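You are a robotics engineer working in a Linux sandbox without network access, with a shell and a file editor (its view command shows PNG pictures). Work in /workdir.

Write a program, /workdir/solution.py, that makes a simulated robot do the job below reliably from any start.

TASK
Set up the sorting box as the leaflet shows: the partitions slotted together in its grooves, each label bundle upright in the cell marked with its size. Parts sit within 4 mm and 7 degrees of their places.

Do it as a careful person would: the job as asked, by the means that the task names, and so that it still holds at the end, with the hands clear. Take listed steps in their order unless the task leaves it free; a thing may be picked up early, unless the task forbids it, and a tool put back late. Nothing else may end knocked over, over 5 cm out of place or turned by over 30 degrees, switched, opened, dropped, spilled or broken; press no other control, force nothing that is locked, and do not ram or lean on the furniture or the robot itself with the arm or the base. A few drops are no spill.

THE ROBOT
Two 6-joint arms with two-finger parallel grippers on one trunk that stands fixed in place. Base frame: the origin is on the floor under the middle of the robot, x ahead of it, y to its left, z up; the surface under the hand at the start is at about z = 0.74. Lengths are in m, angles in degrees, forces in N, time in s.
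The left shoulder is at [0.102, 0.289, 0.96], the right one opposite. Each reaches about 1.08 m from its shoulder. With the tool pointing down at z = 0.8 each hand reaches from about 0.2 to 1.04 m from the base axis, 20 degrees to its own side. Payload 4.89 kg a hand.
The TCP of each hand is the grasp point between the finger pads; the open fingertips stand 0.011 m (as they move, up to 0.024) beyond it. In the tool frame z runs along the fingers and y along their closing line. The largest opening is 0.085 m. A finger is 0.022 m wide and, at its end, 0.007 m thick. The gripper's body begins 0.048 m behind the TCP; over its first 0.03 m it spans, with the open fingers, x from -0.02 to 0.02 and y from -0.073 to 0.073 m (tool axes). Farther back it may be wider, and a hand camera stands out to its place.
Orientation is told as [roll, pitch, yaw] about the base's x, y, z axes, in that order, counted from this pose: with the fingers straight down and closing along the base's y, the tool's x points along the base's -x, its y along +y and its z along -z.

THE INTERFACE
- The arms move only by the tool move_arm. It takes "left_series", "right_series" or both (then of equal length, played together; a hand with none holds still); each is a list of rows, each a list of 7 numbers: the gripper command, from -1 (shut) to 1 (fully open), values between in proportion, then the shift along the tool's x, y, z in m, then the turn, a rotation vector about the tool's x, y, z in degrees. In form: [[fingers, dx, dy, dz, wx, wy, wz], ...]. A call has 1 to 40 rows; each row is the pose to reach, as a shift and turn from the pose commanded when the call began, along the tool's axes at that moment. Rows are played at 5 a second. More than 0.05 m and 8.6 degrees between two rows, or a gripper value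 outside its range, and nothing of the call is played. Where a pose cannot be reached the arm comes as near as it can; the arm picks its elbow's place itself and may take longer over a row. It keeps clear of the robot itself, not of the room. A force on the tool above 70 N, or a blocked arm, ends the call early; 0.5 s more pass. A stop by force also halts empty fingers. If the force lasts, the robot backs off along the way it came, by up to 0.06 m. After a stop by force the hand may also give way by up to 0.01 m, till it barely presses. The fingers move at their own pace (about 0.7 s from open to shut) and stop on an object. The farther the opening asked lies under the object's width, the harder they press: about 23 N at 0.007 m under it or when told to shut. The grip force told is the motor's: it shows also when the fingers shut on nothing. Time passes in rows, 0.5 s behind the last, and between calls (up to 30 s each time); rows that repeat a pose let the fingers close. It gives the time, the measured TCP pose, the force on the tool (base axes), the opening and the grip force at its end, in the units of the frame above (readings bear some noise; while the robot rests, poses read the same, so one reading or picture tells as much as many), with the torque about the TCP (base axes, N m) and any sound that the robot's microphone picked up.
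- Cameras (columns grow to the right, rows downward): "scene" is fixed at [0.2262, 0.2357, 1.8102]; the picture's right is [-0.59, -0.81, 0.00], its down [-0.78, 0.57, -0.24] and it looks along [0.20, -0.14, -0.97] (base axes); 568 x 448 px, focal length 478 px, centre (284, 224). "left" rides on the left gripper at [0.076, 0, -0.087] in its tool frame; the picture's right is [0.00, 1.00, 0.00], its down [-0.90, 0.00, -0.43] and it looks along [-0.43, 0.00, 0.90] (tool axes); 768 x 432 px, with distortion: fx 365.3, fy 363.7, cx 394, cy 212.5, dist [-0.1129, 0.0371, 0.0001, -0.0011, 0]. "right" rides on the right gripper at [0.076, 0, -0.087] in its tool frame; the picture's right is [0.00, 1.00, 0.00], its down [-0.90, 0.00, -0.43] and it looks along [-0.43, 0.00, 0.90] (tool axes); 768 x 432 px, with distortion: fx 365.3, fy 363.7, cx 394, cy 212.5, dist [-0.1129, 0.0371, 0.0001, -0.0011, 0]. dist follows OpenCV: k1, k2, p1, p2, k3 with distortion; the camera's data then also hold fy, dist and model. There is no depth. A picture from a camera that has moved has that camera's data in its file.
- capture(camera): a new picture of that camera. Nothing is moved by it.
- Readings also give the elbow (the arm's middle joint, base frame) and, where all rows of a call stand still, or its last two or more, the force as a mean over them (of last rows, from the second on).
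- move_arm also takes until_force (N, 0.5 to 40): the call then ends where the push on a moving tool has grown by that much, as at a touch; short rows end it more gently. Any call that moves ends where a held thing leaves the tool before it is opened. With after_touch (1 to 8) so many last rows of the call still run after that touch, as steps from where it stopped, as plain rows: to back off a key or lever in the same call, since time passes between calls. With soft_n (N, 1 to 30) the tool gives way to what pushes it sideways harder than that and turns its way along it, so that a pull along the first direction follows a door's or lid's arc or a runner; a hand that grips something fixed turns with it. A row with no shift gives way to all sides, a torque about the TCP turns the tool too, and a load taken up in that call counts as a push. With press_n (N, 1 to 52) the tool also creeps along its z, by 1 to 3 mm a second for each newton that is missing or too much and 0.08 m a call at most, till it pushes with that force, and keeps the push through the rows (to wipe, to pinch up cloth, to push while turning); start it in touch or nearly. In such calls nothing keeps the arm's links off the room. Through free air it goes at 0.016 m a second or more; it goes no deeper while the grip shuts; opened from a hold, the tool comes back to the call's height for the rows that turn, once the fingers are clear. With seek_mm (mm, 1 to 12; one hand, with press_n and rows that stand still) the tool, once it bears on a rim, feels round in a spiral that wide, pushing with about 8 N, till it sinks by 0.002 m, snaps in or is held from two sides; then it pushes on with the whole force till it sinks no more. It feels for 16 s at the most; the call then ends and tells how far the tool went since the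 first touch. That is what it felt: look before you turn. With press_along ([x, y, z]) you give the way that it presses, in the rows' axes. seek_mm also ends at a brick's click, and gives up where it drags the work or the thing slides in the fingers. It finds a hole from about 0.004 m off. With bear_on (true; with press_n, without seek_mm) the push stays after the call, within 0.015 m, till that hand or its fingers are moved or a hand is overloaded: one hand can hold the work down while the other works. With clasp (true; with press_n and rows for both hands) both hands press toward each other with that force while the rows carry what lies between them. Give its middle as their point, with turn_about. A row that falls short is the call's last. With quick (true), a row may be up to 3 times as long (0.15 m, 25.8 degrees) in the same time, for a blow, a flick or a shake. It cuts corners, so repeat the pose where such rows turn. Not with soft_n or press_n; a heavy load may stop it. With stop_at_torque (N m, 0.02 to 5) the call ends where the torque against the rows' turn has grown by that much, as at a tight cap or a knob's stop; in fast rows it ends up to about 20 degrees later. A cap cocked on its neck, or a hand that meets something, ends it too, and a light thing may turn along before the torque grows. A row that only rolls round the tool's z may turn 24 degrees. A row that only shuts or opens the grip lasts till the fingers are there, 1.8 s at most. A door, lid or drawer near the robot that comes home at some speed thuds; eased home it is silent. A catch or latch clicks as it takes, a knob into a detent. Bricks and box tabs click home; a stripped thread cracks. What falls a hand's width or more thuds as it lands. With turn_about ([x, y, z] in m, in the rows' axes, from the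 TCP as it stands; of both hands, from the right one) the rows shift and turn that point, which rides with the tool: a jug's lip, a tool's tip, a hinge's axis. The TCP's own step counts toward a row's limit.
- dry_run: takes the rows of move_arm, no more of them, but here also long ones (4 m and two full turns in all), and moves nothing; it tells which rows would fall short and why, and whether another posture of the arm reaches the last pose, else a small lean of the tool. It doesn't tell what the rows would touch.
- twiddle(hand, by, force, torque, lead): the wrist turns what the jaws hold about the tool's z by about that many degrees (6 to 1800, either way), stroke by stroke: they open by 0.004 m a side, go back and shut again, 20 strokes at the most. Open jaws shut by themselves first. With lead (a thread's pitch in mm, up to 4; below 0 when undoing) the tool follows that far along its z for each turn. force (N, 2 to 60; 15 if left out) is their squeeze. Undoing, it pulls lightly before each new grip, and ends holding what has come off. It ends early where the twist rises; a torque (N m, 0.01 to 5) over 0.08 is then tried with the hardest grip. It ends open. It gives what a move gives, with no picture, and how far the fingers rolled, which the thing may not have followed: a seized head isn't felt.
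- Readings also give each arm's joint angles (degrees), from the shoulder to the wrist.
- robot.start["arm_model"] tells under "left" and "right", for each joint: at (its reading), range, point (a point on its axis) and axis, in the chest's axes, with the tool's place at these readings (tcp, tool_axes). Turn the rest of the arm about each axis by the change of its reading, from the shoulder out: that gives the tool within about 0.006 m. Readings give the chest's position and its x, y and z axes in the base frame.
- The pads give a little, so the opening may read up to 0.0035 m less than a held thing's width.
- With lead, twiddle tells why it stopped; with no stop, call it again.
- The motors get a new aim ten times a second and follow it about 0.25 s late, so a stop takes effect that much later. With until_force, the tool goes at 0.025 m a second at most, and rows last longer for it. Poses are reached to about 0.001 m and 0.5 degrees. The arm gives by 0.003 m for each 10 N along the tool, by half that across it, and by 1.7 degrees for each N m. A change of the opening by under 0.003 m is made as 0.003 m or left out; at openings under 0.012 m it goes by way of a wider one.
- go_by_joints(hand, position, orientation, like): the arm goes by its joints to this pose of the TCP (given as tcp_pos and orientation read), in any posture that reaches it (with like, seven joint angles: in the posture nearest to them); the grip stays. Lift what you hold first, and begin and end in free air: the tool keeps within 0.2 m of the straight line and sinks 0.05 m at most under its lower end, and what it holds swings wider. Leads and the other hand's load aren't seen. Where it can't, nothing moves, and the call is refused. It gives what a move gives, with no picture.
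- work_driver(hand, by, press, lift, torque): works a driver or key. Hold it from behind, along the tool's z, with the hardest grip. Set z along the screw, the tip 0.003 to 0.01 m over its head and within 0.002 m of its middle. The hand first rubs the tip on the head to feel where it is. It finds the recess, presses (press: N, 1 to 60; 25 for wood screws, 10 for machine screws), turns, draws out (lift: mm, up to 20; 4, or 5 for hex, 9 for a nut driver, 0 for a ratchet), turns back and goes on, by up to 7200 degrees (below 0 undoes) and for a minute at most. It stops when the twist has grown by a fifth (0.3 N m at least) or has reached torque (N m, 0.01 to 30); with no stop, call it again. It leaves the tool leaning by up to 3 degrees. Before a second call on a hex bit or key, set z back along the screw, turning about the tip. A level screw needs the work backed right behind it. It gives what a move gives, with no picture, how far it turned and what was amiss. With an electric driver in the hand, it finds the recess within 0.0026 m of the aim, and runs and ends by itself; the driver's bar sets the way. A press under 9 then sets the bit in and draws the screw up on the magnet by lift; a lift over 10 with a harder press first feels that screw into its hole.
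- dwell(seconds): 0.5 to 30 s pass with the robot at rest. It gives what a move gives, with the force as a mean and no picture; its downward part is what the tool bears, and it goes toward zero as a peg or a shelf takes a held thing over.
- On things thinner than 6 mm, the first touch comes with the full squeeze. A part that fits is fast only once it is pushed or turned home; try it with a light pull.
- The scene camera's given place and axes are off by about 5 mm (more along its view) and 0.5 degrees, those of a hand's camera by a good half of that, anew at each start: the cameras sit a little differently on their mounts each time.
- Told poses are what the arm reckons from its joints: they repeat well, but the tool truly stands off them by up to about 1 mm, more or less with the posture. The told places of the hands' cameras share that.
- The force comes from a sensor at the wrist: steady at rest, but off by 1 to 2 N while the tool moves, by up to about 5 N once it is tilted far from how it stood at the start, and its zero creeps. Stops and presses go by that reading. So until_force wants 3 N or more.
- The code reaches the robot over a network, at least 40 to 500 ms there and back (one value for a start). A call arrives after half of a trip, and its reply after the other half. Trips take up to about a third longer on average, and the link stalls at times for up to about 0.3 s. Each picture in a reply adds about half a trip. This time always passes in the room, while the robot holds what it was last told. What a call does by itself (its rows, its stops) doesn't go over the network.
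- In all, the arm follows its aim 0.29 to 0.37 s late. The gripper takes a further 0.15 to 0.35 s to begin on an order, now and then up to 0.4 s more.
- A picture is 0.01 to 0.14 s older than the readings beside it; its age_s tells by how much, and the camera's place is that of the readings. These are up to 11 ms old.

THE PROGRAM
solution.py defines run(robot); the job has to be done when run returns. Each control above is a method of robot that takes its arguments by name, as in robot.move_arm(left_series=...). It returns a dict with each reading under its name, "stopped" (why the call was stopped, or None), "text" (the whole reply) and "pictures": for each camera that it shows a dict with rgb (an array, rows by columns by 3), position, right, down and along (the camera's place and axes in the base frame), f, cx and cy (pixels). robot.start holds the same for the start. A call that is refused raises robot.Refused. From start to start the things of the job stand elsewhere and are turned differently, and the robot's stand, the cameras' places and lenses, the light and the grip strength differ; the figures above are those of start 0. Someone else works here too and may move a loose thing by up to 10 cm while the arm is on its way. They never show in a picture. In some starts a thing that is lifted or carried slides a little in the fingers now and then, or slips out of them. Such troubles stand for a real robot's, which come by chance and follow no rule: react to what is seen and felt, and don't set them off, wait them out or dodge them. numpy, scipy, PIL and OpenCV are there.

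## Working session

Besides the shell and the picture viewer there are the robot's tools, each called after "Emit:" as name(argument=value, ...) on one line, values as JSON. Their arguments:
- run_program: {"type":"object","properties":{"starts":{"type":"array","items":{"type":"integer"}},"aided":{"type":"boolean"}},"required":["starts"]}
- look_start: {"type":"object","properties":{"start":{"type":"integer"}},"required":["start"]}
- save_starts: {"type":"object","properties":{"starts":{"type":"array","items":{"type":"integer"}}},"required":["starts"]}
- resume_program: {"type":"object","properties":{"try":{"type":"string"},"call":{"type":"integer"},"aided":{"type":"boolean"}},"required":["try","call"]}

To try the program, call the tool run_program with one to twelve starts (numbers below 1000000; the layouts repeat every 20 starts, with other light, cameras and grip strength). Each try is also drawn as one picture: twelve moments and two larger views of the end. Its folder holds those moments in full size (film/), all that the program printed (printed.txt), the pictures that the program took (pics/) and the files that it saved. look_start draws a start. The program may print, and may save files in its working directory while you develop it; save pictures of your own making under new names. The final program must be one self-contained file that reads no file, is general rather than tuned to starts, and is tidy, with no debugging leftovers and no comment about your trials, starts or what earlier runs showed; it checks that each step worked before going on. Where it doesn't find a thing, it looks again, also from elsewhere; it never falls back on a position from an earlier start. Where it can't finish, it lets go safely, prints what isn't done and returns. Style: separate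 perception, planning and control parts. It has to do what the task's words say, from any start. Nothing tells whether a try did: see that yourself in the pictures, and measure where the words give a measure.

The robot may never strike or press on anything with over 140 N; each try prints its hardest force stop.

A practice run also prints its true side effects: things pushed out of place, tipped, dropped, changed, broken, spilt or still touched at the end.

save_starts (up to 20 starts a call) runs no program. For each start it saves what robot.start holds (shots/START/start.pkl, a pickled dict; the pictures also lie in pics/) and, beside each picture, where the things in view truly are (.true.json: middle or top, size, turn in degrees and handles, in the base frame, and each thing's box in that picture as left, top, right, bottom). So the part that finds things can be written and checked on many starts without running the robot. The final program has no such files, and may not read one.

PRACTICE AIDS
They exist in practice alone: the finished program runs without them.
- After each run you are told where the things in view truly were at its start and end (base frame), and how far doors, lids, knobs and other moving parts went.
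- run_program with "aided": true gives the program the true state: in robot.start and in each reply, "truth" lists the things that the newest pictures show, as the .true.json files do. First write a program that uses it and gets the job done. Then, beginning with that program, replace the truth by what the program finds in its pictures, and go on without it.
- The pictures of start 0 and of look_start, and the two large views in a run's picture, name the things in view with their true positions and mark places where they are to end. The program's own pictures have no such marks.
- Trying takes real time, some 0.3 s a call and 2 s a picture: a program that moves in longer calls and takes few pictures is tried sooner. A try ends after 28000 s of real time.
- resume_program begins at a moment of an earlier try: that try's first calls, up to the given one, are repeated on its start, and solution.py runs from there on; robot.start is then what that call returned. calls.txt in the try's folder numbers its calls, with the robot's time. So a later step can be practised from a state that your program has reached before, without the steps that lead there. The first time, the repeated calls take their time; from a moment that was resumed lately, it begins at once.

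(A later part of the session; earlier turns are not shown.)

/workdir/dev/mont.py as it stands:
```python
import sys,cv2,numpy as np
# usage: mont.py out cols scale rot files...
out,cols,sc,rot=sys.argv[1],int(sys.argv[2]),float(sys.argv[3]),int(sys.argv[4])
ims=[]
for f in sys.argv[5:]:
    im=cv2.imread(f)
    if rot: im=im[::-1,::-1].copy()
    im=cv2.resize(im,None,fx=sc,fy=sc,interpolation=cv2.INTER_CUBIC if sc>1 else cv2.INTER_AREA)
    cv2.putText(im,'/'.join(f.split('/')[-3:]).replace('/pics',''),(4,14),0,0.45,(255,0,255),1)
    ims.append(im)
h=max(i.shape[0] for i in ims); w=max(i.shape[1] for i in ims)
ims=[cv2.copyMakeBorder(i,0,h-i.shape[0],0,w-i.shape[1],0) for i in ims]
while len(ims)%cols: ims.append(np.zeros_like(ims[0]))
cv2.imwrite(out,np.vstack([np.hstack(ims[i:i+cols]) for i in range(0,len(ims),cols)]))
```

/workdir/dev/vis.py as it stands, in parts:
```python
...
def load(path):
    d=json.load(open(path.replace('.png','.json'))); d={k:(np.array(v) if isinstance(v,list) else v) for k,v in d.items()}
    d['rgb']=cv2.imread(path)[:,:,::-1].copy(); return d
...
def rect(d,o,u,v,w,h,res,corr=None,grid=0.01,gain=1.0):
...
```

Emit:
run_program(starts=[22,23,24,25,29,35], aided=true)

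```text
start 22: the program ran to its end; ended at 66 s after 36 calls; force stops 0; side effects: none; picture: runs/007_start22/film.png
truly, at the start (base frame, m): long partition middle [0.605, 0.168, 0.766], turned -90.0 degrees; cross partition middle [0.53, 0.168, 0.77], turned -90.0 degrees; cross partition middle [0.455, 0.168, 0.77], turned -90.0 degrees; label bundle middle [0.702, -0.167, 0.755], turned 106.0 degrees; label bundle middle [0.534, -0.138, 0.773], turned 148.0 degrees; label bundle middle [0.626, -0.053, 0.773], turned 123.0 degrees; label bundle middle [0.39, 0.092, 0.773], turned -171.0 degrees; label bundle middle [0.648, 0.102, 0.773], turned -60.0 degrees; label bundle middle [0.346, -0.233, 0.755], turned -56.0 degrees; sorting box middle [0.53, 0.005, 0.772], turned -90.0 degrees; folded teal t-shirt middle [0.535, 0.386, 0.77], turned -89.0 degrees; sorting board middle [0.525, 0.01, 0.749], turned -90.0 degrees; folded teal t-shirt middle [0.541, 0.391, 0.75], turned -91.0 degrees; sorting box leaflet middle [0.811, 0.074, 0.873], turned -93.0 degrees; red t-shirt middle [0.685, -0.378, 0.767], its own corners (two of the hem, then the upper outer ends) [[0.774, -0.358, 0.746], [0.704, -0.299, 0.759], [0.63, -0.29, 0.755], [0.72, -0.479, 0.745]], the middle of its top edge [0.578, -0.345, 0.758], 24% lying open; shirt tray middle [0.57, -0.385, 0.76], turned -90.0 degrees
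truly, at the end (base frame, m): long partition middle [0.605, 0.168, 0.766], turned -90.0 degrees; cross partition middle [0.53, 0.168, 0.77], turned -90.0 degrees; cross partition middle [0.455, 0.168, 0.77], turned -90.0 degrees; label bundle middle [0.702, -0.167, 0.755], turned 106.0 degrees; label bundle middle [0.534, -0.138, 0.773], turned 148.0 degrees; label bundle middle [0.626, -0.053, 0.773], turned 123.0 degrees; label bundle middle [0.39, 0.092, 0.773], turned -171.0 degrees; label bundle middle [0.648, 0.102, 0.773], turned -60.0 degrees; label bundle middle [0.346, -0.233, 0.755], turned -56.0 degrees; sorting box middle [0.53, 0.005, 0.772], turned -90.0 degrees; sorting board middle [0.525, 0.01, 0.749], turned -90.0 degrees; sorting box leaflet middle [0.811, 0.074, 0.873], turned -93.0 degrees; yellow t-shirt middle [0.46, -0.377, 0.766], its own corners (two of the hem, then the upper outer ends) [[0.516, -0.332, 0.76], [0.513, -0.364, 0.745], [0.457, -0.349, 0.745], [0.514, -0.481, 0.745]], the middle of its top edge [0.426, -0.393, 0.748], 23% lying open; shirt tray middle [0.57, -0.385, 0.76], turned -90.0 degrees; folded teal t-shirt middle [0.535, 0.386, 0.77], turned -89.0 degrees; red t-shirt middle [0.685, -0.378, 0.767], its own corners (two of the hem, then the upper outer ends) [[0.774, -0.358, 0.746], [0.704, -0.299, 0.759], [0.63, -0.29, 0.755], [0.72, -0.479, 0.745]], the middle of its top edge [0.578, -0.345, 0.758], 24% lying open

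start 23: the program ran to its end; ended at 34 s after 20 calls; force stops 0; side effects: none; picture: runs/007_start23/film.png
truly, at the start (base frame, m): long partition middle [0.505, 0.068, 0.766], turned -90.0 degrees; cross partition middle [0.43, 0.068, 0.77], turned -90.0 degrees; cross partition middle [0.355, 0.068, 0.77], turned -90.0 degrees; label bundle middle [0.515, -0.047, 0.773], turned 48.0 degrees; label bundle middle [0.247, -0.139, 0.755], turned -126.0 degrees; label bundle middle [0.435, -0.225, 0.773], turned -92.0 degrees; label bundle middle [0.539, -0.179, 0.773], turned 115.0 degrees; label bundle middle [0.458, -0.329, 0.773], turned -176.0 degrees; label bundle middle [0.286, -0.031, 0.773], turned 97.0 degrees; red t-shirt middle [0.585, -0.478, 0.767], its own corners (two of the hem, then the upper outer ends) [[0.674, -0.458, 0.746], [0.604, -0.399, 0.759], [0.53, -0.39, 0.755], [0.62, -0.579, 0.745]], the middle of its top edge [0.478, -0.445, 0.758], 24% lying open; shirt tray middle [0.47, -0.485, 0.76], turned -90.0 degrees; folded teal t-shirt middle [0.435, 0.286, 0.77], turned -89.0 degrees; yellow t-shirt middle [0.36, -0.477, 0.766], its own corners (two of the hem, then the upper outer ends) [[0.416, -0.432, 0.76], [0.413, -0.464, 0.745], [0.357, -0.449, 0.745], [0.414, -0.581, 0.745]], the middle of its top edge [0.326, -0.493, 0.748], 23% lying open; sorting box leaflet middle [0.742, -0.111, 0.873], turned -96.0 degrees; folded teal t-shirt middle [0.441, 0.291, 0.75], turned -91.0 degrees; sorting box middle [0.43, -0.095, 0.772], turned -90.0 degrees
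truly, at the end (base frame, m): long partition middle [0.505, 0.068, 0.766], turned -90.0 degrees; cross partition middle [0.43, 0.068, 0.77], turned -90.0 degrees; cross partition middle [0.355, 0.068, 0.77], turned -90.0 degrees; label bundle middle [0.515, -0.047, 0.773], turned 48.0 degrees; label bundle middle [0.247, -0.139, 0.755], turned -126.0 degrees; label bundle middle [0.435, -0.225, 0.773], turned -92.0 degrees; label bundle middle [0.539, -0.179, 0.773], turned 115.0 degrees; label bundle middle [0.458, -0.329, 0.773], turned -176.0 degrees; label bundle middle [0.286, -0.031, 0.773], turned 97.0 degrees; sorting box middle [0.43, -0.095, 0.772], turned -90.0 degrees; sorting board middle [0.425, -0.09, 0.749], turned -90.0 degrees; yellow t-shirt middle [0.36, -0.477, 0.766], its own corners (two of the hem, then the upper outer ends) [[0.416, -0.432, 0.76], [0.413, -0.464, 0.745], [0.357, -0.449, 0.745], [0.414, -0.581, 0.745]], the middle of its top edge [0.326, -0.493, 0.748], 23% lying open; shirt tray middle [0.47, -0.485, 0.76], turned -90.0 degrees; sorting box leaflet middle [0.742, -0.111, 0.873], turned -96.0 degrees; red t-shirt middle [0.585, -0.478, 0.767], its own corners (two of the hem, then the upper outer ends) [[0.674, -0.458, 0.746], [0.604, -0.399, 0.759], [0.53, -0.39, 0.755], [0.62, -0.579, 0.745]], the middle of its top edge [0.478, -0.445, 0.758], 24% lying open

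start 24: the program ran to its end; ended at 27 s after 20 calls; force stops 0; side effects: none; picture: runs/007_start24/film.png
truly, at the start (base frame, m): long partition middle [0.505, 0.168, 0.766], turned -90.0 degrees; cross partition middle [0.43, 0.168, 0.77], turned -90.0 degrees; cross partition middle [0.355, 0.168, 0.77], turned -90.0 degrees; label bundle middle [0.545, 0.032, 0.773], turned 156.0 degrees; label bundle middle [0.558, -0.157, 0.773], turned 108.0 degrees; label bundle middle [0.502, -0.223, 0.773], turned 72.0 degrees; label bundle middle [0.416, -0.124, 0.773], turned 89.0 degrees; label bundle middle [0.234, -0.21, 0.755], turned -69.0 degrees; label bundle middle [0.316, -0.003, 0.773], turned 59.0 degrees; sorting box middle [0.43, 0.005, 0.772], turned -90.0 degrees; sorting box leaflet middle [0.711, 0.041, 0.873], turned -94.0 degrees; red t-shirt middle [0.585, -0.378, 0.767], its own corners (two of the hem, then the upper outer ends) [[0.674, -0.358, 0.746], [0.604, -0.299, 0.759], [0.53, -0.29, 0.755], [0.62, -0.479, 0.745]], the middle of its top edge [0.478, -0.345, 0.758], 24% lying open; sorting board middle [0.425, 0.01, 0.749], turned -90.0 degrees; shirt tray middle [0.47, -0.385, 0.76], turned -90.0 degrees; folded teal t-shirt middle [0.435, 0.386, 0.77], turned -89.0 degrees; yellow t-shirt middle [0.36, -0.377, 0.766], its own corners (two of the hem, then the upper outer ends) [[0.416, -0.332, 0.76], [0.413, -0.364, 0.745], [0.357, -0.349, 0.745], [0.414, -0.481, 0.745]], the middle of its top edge [0.326, -0.393, 0.748], 23% lying open
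truly, at the end (base frame, m): long partition middle [0.505, 0.168, 0.766], turned -90.0 degrees; cross partition middle [0.43, 0.168, 0.77], turned -90.0 degrees; cross partition middle [0.355, 0.168, 0.77], turned -90.0 degrees; label bundle middle [0.545, 0.032, 0.773], turned 156.0 degrees; label bundle middle [0.558, -0.157, 0.773], turned 108.0 degrees; label bundle middle [0.502, -0.223, 0.773], turned 72.0 degrees; label bundle middle [0.416, -0.124, 0.773], turned 89.0 degrees; label bundle middle [0.234, -0.21, 0.755], turned -69.0 degrees; label bundle middle [0.316, -0.003, 0.773], turned 59.0 degrees; sorting box middle [0.43, 0.005, 0.772], turned -90.0 degrees; sorting board middle [0.425, 0.01, 0.749], turned -90.0 degrees; yellow t-shirt middle [0.36, -0.377, 0.766], its own corners (two of the hem, then the upper outer ends) [[0.416, -0.332, 0.76], [0.413, -0.364, 0.745], [0.357, -0.349, 0.745], [0.414, -0.481, 0.745]], the middle of its top edge [0.326, -0.393, 0.748], 23% lying open; sorting box leaflet middle [0.711, 0.041, 0.873], turned -94.0 degrees; shirt tray middle [0.47, -0.385, 0.76], turned -90.0 degrees; red t-shirt middle [0.585, -0.378, 0.767], its own corners (two of the hem, then the upper outer ends) [[0.674, -0.358, 0.746], [0.604, -0.299, 0.759], [0.53, -0.29, 0.755], [0.62, -0.479, 0.745]], the middle of its top edge [0.478, -0.345, 0.758], 24% lying open; label feeder middle [0.576, -0.635, 0.777], turned -90.0 degrees

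start 25: the program ran to its end; ended at 32 s after 20 calls; force stops 0; side effects: none; picture: runs/007_start25/film.png
truly, at the start (base frame, m): long partition middle [0.555, 0.268, 0.766], turned -90.0 degrees; cross partition middle [0.48, 0.268, 0.77], turned -90.0 degrees; cross partition middle [0.405, 0.268, 0.77], turned -90.0 degrees; label bundle middle [0.36, 0.041, 0.773], turned 46.0 degrees; label bundle middle [0.598, 0.056, 0.773], turned -151.0 degrees; label bundle middle [0.589, -0.081, 0.773], turned 139.0 degrees; label bundle middle [0.365, 0.254, 0.773], turned 72.0 degrees; label bundle middle [0.433, -0.028, 0.773], turned -171.0 degrees; label bundle middle [0.358, -0.037, 0.773], turned 31.0 degrees; folded teal t-shirt middle [0.485, 0.486, 0.77], turned -89.0 degrees; folded teal t-shirt middle [0.491, 0.492, 0.75], turned -91.0 degrees; sorting box middle [0.48, 0.105, 0.772], turned -90.0 degrees; sorting box leaflet middle [0.793, 0.111, 0.873], turned -80.0 degrees; sorting board middle [0.475, 0.11, 0.749], turned -90.0 degrees; red t-shirt middle [0.635, -0.277, 0.767], its own corners (two of the hem, then the upper outer ends) [[0.725, -0.258, 0.746], [0.654, -0.199, 0.759], [0.58, -0.19, 0.755], [0.671, -0.379, 0.745]], the middle of its top edge [0.528, -0.245, 0.758], 24% lying open; shirt tray middle [0.52, -0.285, 0.76], turned -90.0 degrees
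truly, at the end (base frame, m): long partition middle [0.555, 0.268, 0.766], turned -90.0 degrees; cross partition middle [0.48, 0.268, 0.77], turned -90.0 degrees; cross partition middle [0.405, 0.268, 0.77], turned -90.0 degrees; label bundle middle [0.36, 0.041, 0.773], turned 46.0 degrees; label bundle middle [0.598, 0.056, 0.773], turned -151.0 degrees; label bundle middle [0.589, -0.081, 0.773], turned 139.0 degrees; label bundle middle [0.365, 0.254, 0.773], turned 72.0 degrees; label bundle middle [0.433, -0.028, 0.773], turned -171.0 degrees; label bundle middle [0.358, -0.037, 0.773], turned 31.0 degrees; sorting box middle [0.48, 0.105, 0.772], turned -90.0 degrees; sorting board middle [0.475, 0.11, 0.749], turned -90.0 degrees; yellow t-shirt middle [0.41, -0.277, 0.766], its own corners (two of the hem, then the upper outer ends) [[0.466, -0.232, 0.76], [0.464, -0.264, 0.745], [0.407, -0.249, 0.745], [0.464, -0.381, 0.745]], the middle of its top edge [0.376, -0.293, 0.748], 23% lying open; shirt tray middle [0.52, -0.285, 0.76], turned -90.0 degrees; sorting box leaflet middle [0.793, 0.111, 0.873], turned -80.0 degrees; red t-shirt middle [0.635, -0.277, 0.767], its own corners (two of the hem, then the upper outer ends) [[0.725, -0.258, 0.746], [0.654, -0.199, 0.759], [0.58, -0.19, 0.755], [0.671, -0.379, 0.745]], the middle of its top edge [0.528, -0.245, 0.758], 24% lying open; label feeder middle [0.626, -0.535, 0.777], turned -90.0 degrees

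start 29: the program ran to its end; ended at 30 s after 20 calls; force stops 0; side effects: none; picture: runs/007_start29/film.png
truly, at the start (base frame, m): long partition middle [0.505, 0.168, 0.766], turned -90.0 degrees; cross partition middle [0.43, 0.168, 0.77], turned -90.0 degrees; cross partition middle [0.355, 0.168, 0.77], turned -90.0 degrees; label bundle middle [0.336, -0.164, 0.773], turned -10.0 degrees; label bundle middle [0.269, -0.036, 0.769], turned 14.0 degrees; label bundle middle [0.51, -0.018, 0.773], turned 95.0 degrees; label bundle middle [0.276, -0.1, 0.771], turned 144.0 degrees; label bundle middle [0.551, 0.056, 0.773], turned 95.0 degrees; label bundle middle [0.414, -0.186, 0.773], turned 148.0 degrees; red t-shirt middle [0.585, -0.378, 0.767], its own corners (two of the hem, then the upper outer ends) [[0.674, -0.358, 0.746], [0.604, -0.299, 0.759], [0.53, -0.29, 0.755], [0.62, -0.479, 0.745]], the middle of its top edge [0.478, -0.345, 0.758], 24% lying open; sorting box leaflet middle [0.708, 0.063, 0.873], turned -95.0 degrees; shirt tray middle [0.47, -0.385, 0.76], turned -90.0 degrees; folded teal t-shirt middle [0.435, 0.386, 0.77], turned -89.0 degrees; folded teal t-shirt middle [0.441, 0.391, 0.75], turned -91.0 degrees; sorting box middle [0.43, 0.005, 0.772], turned -90.0 degrees; label feeder middle [0.576, -0.635, 0.777], turned -90.0 degrees
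truly, at the end (base frame, m): long partition middle [0.505, 0.168, 0.766], turned -90.0 degrees; cross partition middle [0.43, 0.168, 0.77], turned -90.0 degrees; cross partition middle [0.355, 0.168, 0.77], turned -90.0 degrees; label bundle middle [0.336, -0.164, 0.773], turned -10.0 degrees; label bundle middle [0.269, -0.036, 0.769], turned 14.0 degrees; label bundle middle [0.51, -0.018, 0.773], turned 95.0 degrees; label bundle middle [0.276, -0.1, 0.771], turned 144.0 degrees; label bundle middle [0.551, 0.056, 0.773], turned 95.0 degrees; label bundle middle [0.414, -0.186, 0.773], turned 148.0 degrees; sorting box middle [0.43, 0.005, 0.772], turned -90.0 degrees; sorting board middle [0.425, 0.01, 0.749], turned -90.0 degrees; yellow t-shirt middle [0.36, -0.377, 0.766], its own corners (two of the hem, then the upper outer ends) [[0.416, -0.332, 0.76], [0.413, -0.364, 0.745], [0.357, -0.349, 0.745], [0.414, -0.481, 0.745]], the middle of its top edge [0.326, -0.393, 0.748], 23% lying open; shirt tray middle [0.47, -0.385, 0.76], turned -90.0 degrees; sorting box leaflet middle [0.708, 0.063, 0.873], turned -95.0 degrees; red t-shirt middle [0.585, -0.378, 0.767], its own corners (two of the hem, then the upper outer ends) [[0.674, -0.358, 0.746], [0.604, -0.299, 0.759], [0.53, -0.29, 0.755], [0.62, -0.479, 0.745]], the middle of its top edge [0.478, -0.345, 0.758], 24% lying open; label feeder middle [0.576, -0.635, 0.777], turned -90.0 degrees

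start 35: the program ran to its end; ended at 35 s after 20 calls; force stops 0; side effects: none; picture: runs/007_start35/film.png
truly, at the start (base frame, m): long partition middle [0.505, 0.168, 0.766], turned -90.0 degrees; cross partition middle [0.43, 0.168, 0.77], turned -90.0 degrees; cross partition middle [0.355, 0.168, 0.77], turned -90.0 degrees; label bundle middle [0.554, 0.151, 0.773], turned -117.0 degrees; label bundle middle [0.554, -0.199, 0.773], turned -72.0 degrees; label bundle middle [0.308, -0.006, 0.773], turned -87.0 degrees; label bundle middle [0.392, 0.126, 0.773], turned -178.0 degrees; label bundle middle [0.52, -0.001, 0.773], turned -115.0 degrees; label bundle middle [0.537, -0.064, 0.773], turned 95.0 degrees; sorting box leaflet middle [0.747, -0.012, 0.873], turned -77.0 degrees; red t-shirt middle [0.585, -0.378, 0.767], its own corners (two of the hem, then the upper outer ends) [[0.674, -0.358, 0.746], [0.604, -0.299, 0.759], [0.53, -0.29, 0.755], [0.62, -0.479, 0.745]], the middle of its top edge [0.478, -0.345, 0.758], 24% lying open; shirt tray middle [0.47, -0.385, 0.76], turned -90.0 degrees; folded teal t-shirt middle [0.435, 0.386, 0.77], turned -89.0 degrees; sorting box middle [0.43, 0.005, 0.772], turned -90.0 degrees; folded teal t-shirt middle [0.441, 0.391, 0.75], turned -91.0 degrees; yellow t-shirt middle [0.36, -0.377, 0.766], its own corners (two of the hem, then the upper outer ends) [[0.416, -0.332, 0.76], [0.413, -0.364, 0.745], [0.357, -0.349, 0.745], [0.414, -0.481, 0.745]], the middle of its top edge [0.326, -0.393, 0.748], 23% lying open
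truly, at the end (base frame, m): long partition middle [0.505, 0.168, 0.766], turned -90.0 degrees; cross partition middle [0.43, 0.168, 0.77], turned -90.0 degrees; cross partition middle [0.355, 0.168, 0.77], turned -90.0 degrees; label bundle middle [0.554, 0.151, 0.773], turned -117.0 degrees; label bundle middle [0.554, -0.199, 0.773], turned -72.0 degrees; label bundle middle [0.308, -0.006, 0.773], turned -87.0 degrees; label bundle middle [0.392, 0.126, 0.773], turned -178.0 degrees; label bundle middle [0.52, -0.001, 0.773], turned -115.0 degrees; label bundle middle [0.537, -0.064, 0.773], turned 95.0 degrees; sorting box middle [0.43, 0.005, 0.772], turned -90.0 degrees; sorting board middle [0.425, 0.01, 0.749], turned -90.0 degrees; yellow t-shirt middle [0.36, -0.377, 0.766], its own corners (two of the hem, then the upper outer ends) [[0.416, -0.332, 0.76], [0.413, -0.364, 0.745], [0.357, -0.349, 0.745], [0.414, -0.481, 0.745]], the middle of its top edge [0.326, -0.393, 0.748], 23% lying open; shirt tray middle [0.47, -0.385, 0.76], turned -90.0 degrees; sorting box leaflet middle [0.747, -0.012, 0.873], turned -77.0 degrees; red t-shirt middle [0.585, -0.378, 0.767], its own corners (two of the hem, then the upper outer ends) [[0.674, -0.358, 0.746], [0.604, -0.299, 0.759], [0.53, -0.29, 0.755], [0.62, -0.479, 0.745]], the middle of its top edge [0.478, -0.345, 0.758], 24% lying open; label feeder middle [0.576, -0.635, 0.777], turned -90.0 degrees
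```

```bash
cd /workdir; F=($(ls runs/007_start22/pics/*.png | tail -7)); python3 dev/mont.py tmp/a.png 2 1.1 1 ${F[@]:0:3} ${F[@]:3:4} runs/007_start22/film/$(ls runs/007_start22/film | tail -1); ls runs/007_start22/film; for s in 22 23 24 25 29 35; do ls runs/007_start$s/pics/*left.png | sed -n 3p; done > tmp/l.txt; python3 dev/mont.py tmp/b.png 2 1 1 $(cat tmp/l.txt)
```

```text
00_0s.png
01_6s.png
02_12s.png
03_19s.png
04_26s.png
05_33s.png
06_40s.png
07_45s.png
08_53s.png
09_60s.png
10_66s.png
11_66s.png
```

View /workdir/tmp/a.png

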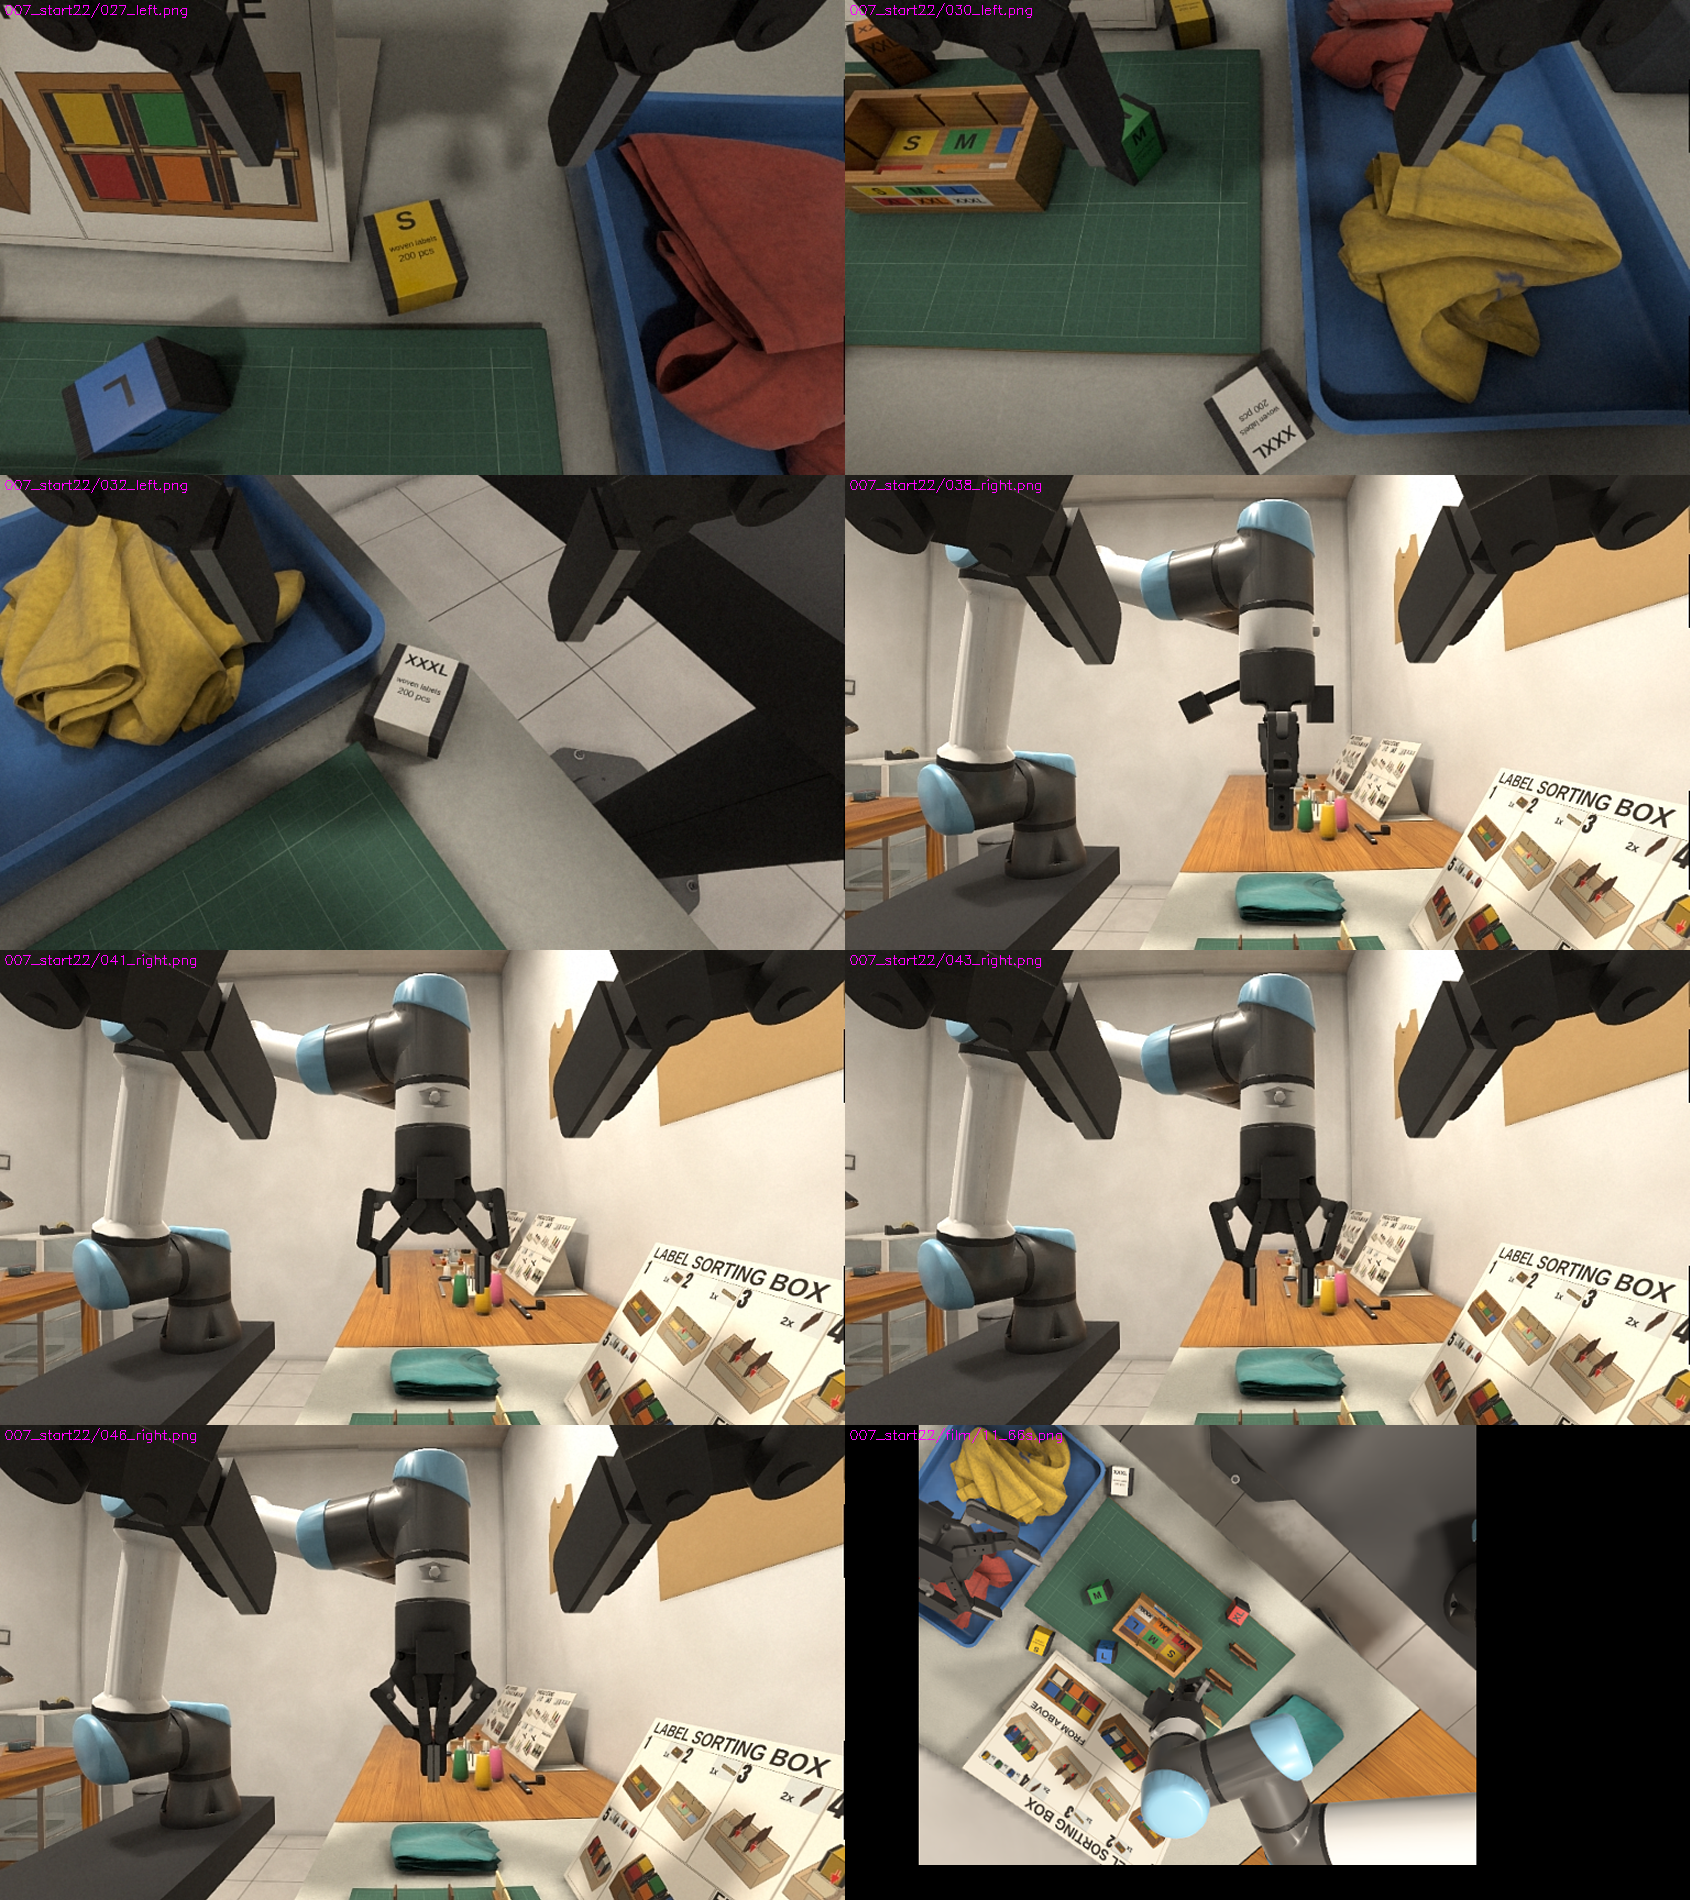

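View /workdir/tmp/b.png

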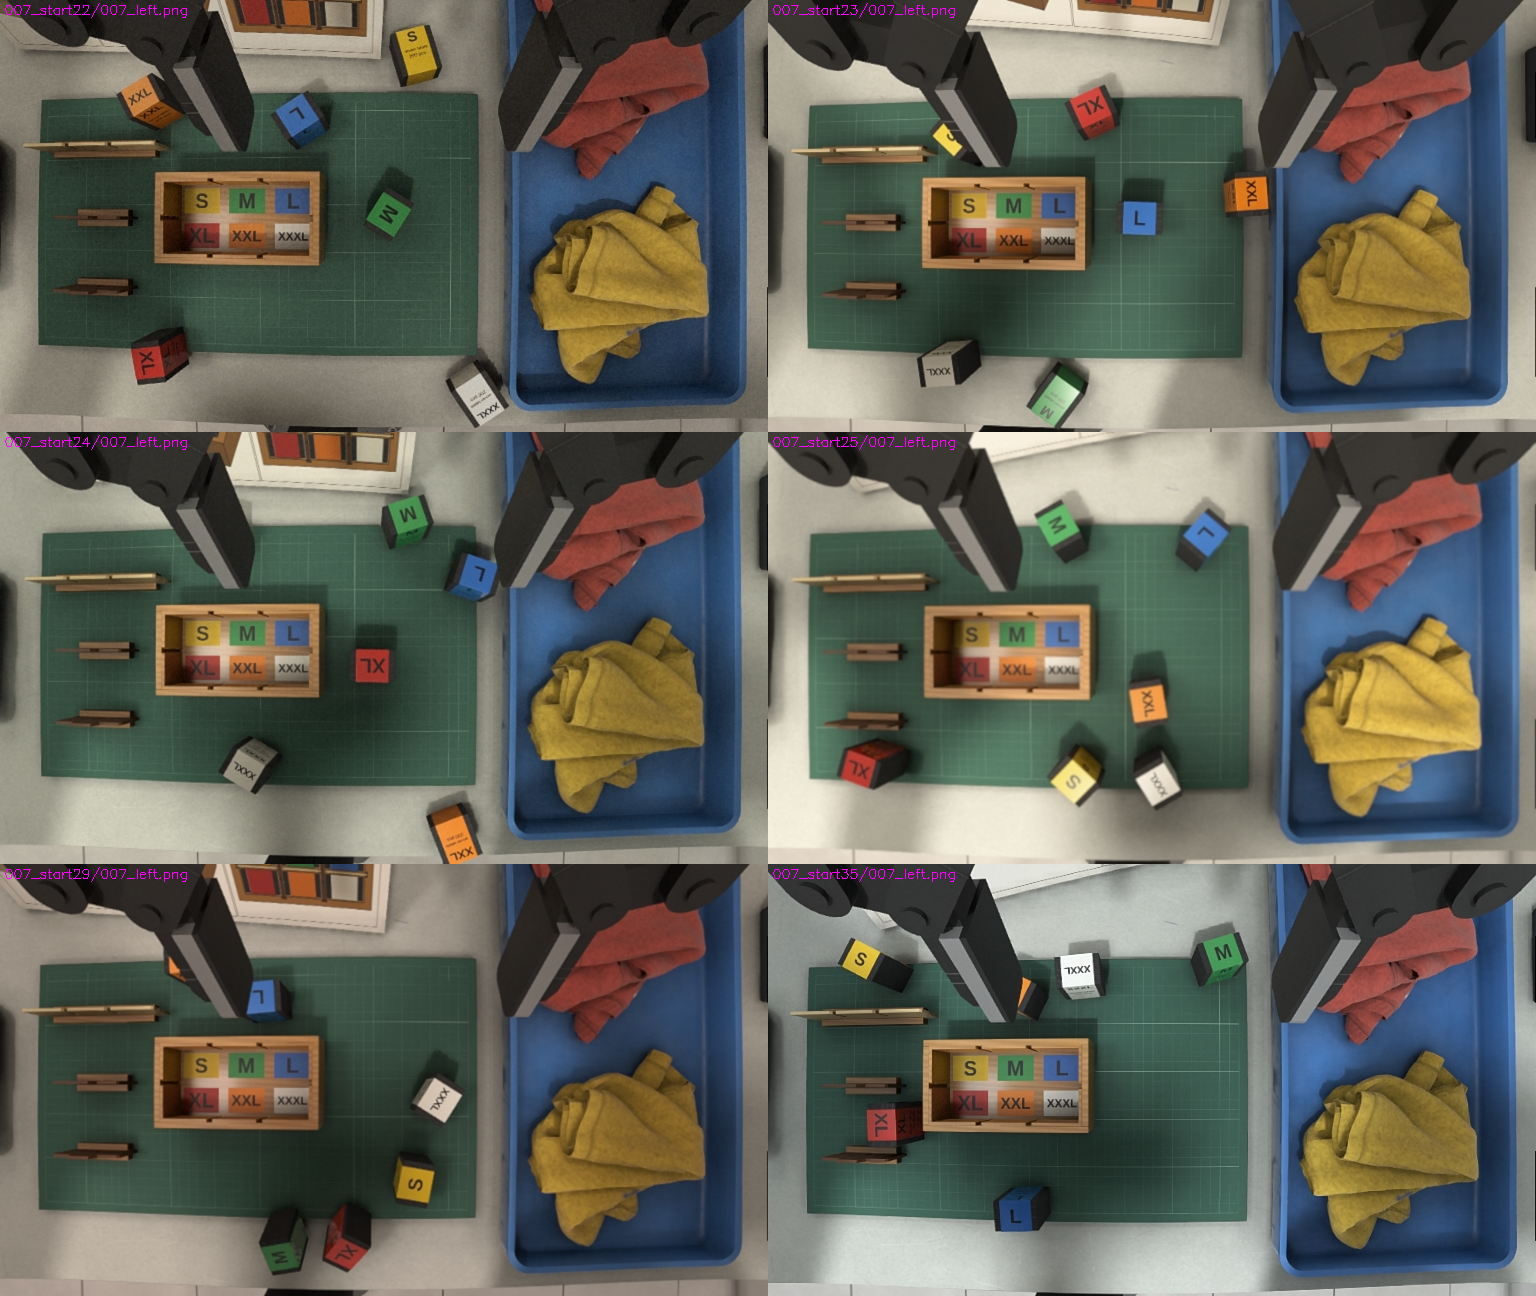

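```bash
cd /workdir; python3 - <<'EOF'
import sys; sys.path.insert(0,'dev')
from vis import *
ims=[]
for k in (38,41,43,46):
    d=load(f'runs/007_start22/pics/{k:03d}_right.png')
    ims.append(rect(d,[0.5,0.05,1.0+0.07],[-1,0,0],[0,0,-1],0.22 if k==38 else 0.16,0.24,0.0004,gain=1.8,grid=0.02))
a=np.hstack(ims)
d=load('runs/007_start22/pics/027_left.png')
t=np.radians(106); u=np.array([np.cos(t),np.sin(t),0]); v=np.array([-np.sin(t),np.cos(t),0])
b=[rect(d,[0.702,-0.167,0.77],-u,v,0.07,0.07,0.00015,gain=1.4)]
t=np.radians(-56); u=np.array([np.cos(t),np.sin(t),0]); v=np.array([-np.sin(t),np.cos(t),0])
b.append(rect(load('runs/007_start22/pics/032_left.png'),[0.346,-0.233,0.77],-u,v,0.07,0.07,0.00015,gain=1.4))
t=np.radians(123); u=np.array([np.cos(t),np.sin(t),0]); v=np.array([-np.sin(t),np.cos(t),0])
b.append(rect(d,[0.626,-0.053,0.797],-u,v,0.07,0.07,0.00015,gain=1.4))
b=np.hstack(b); b=cv2.copyMakeBorder(b,0,0,0,a.shape[1]-b.shape[1],0)
cv2.imwrite('tmp/a.png',np.vstack([a,b]))
EOF
```

```text
(no output)
```

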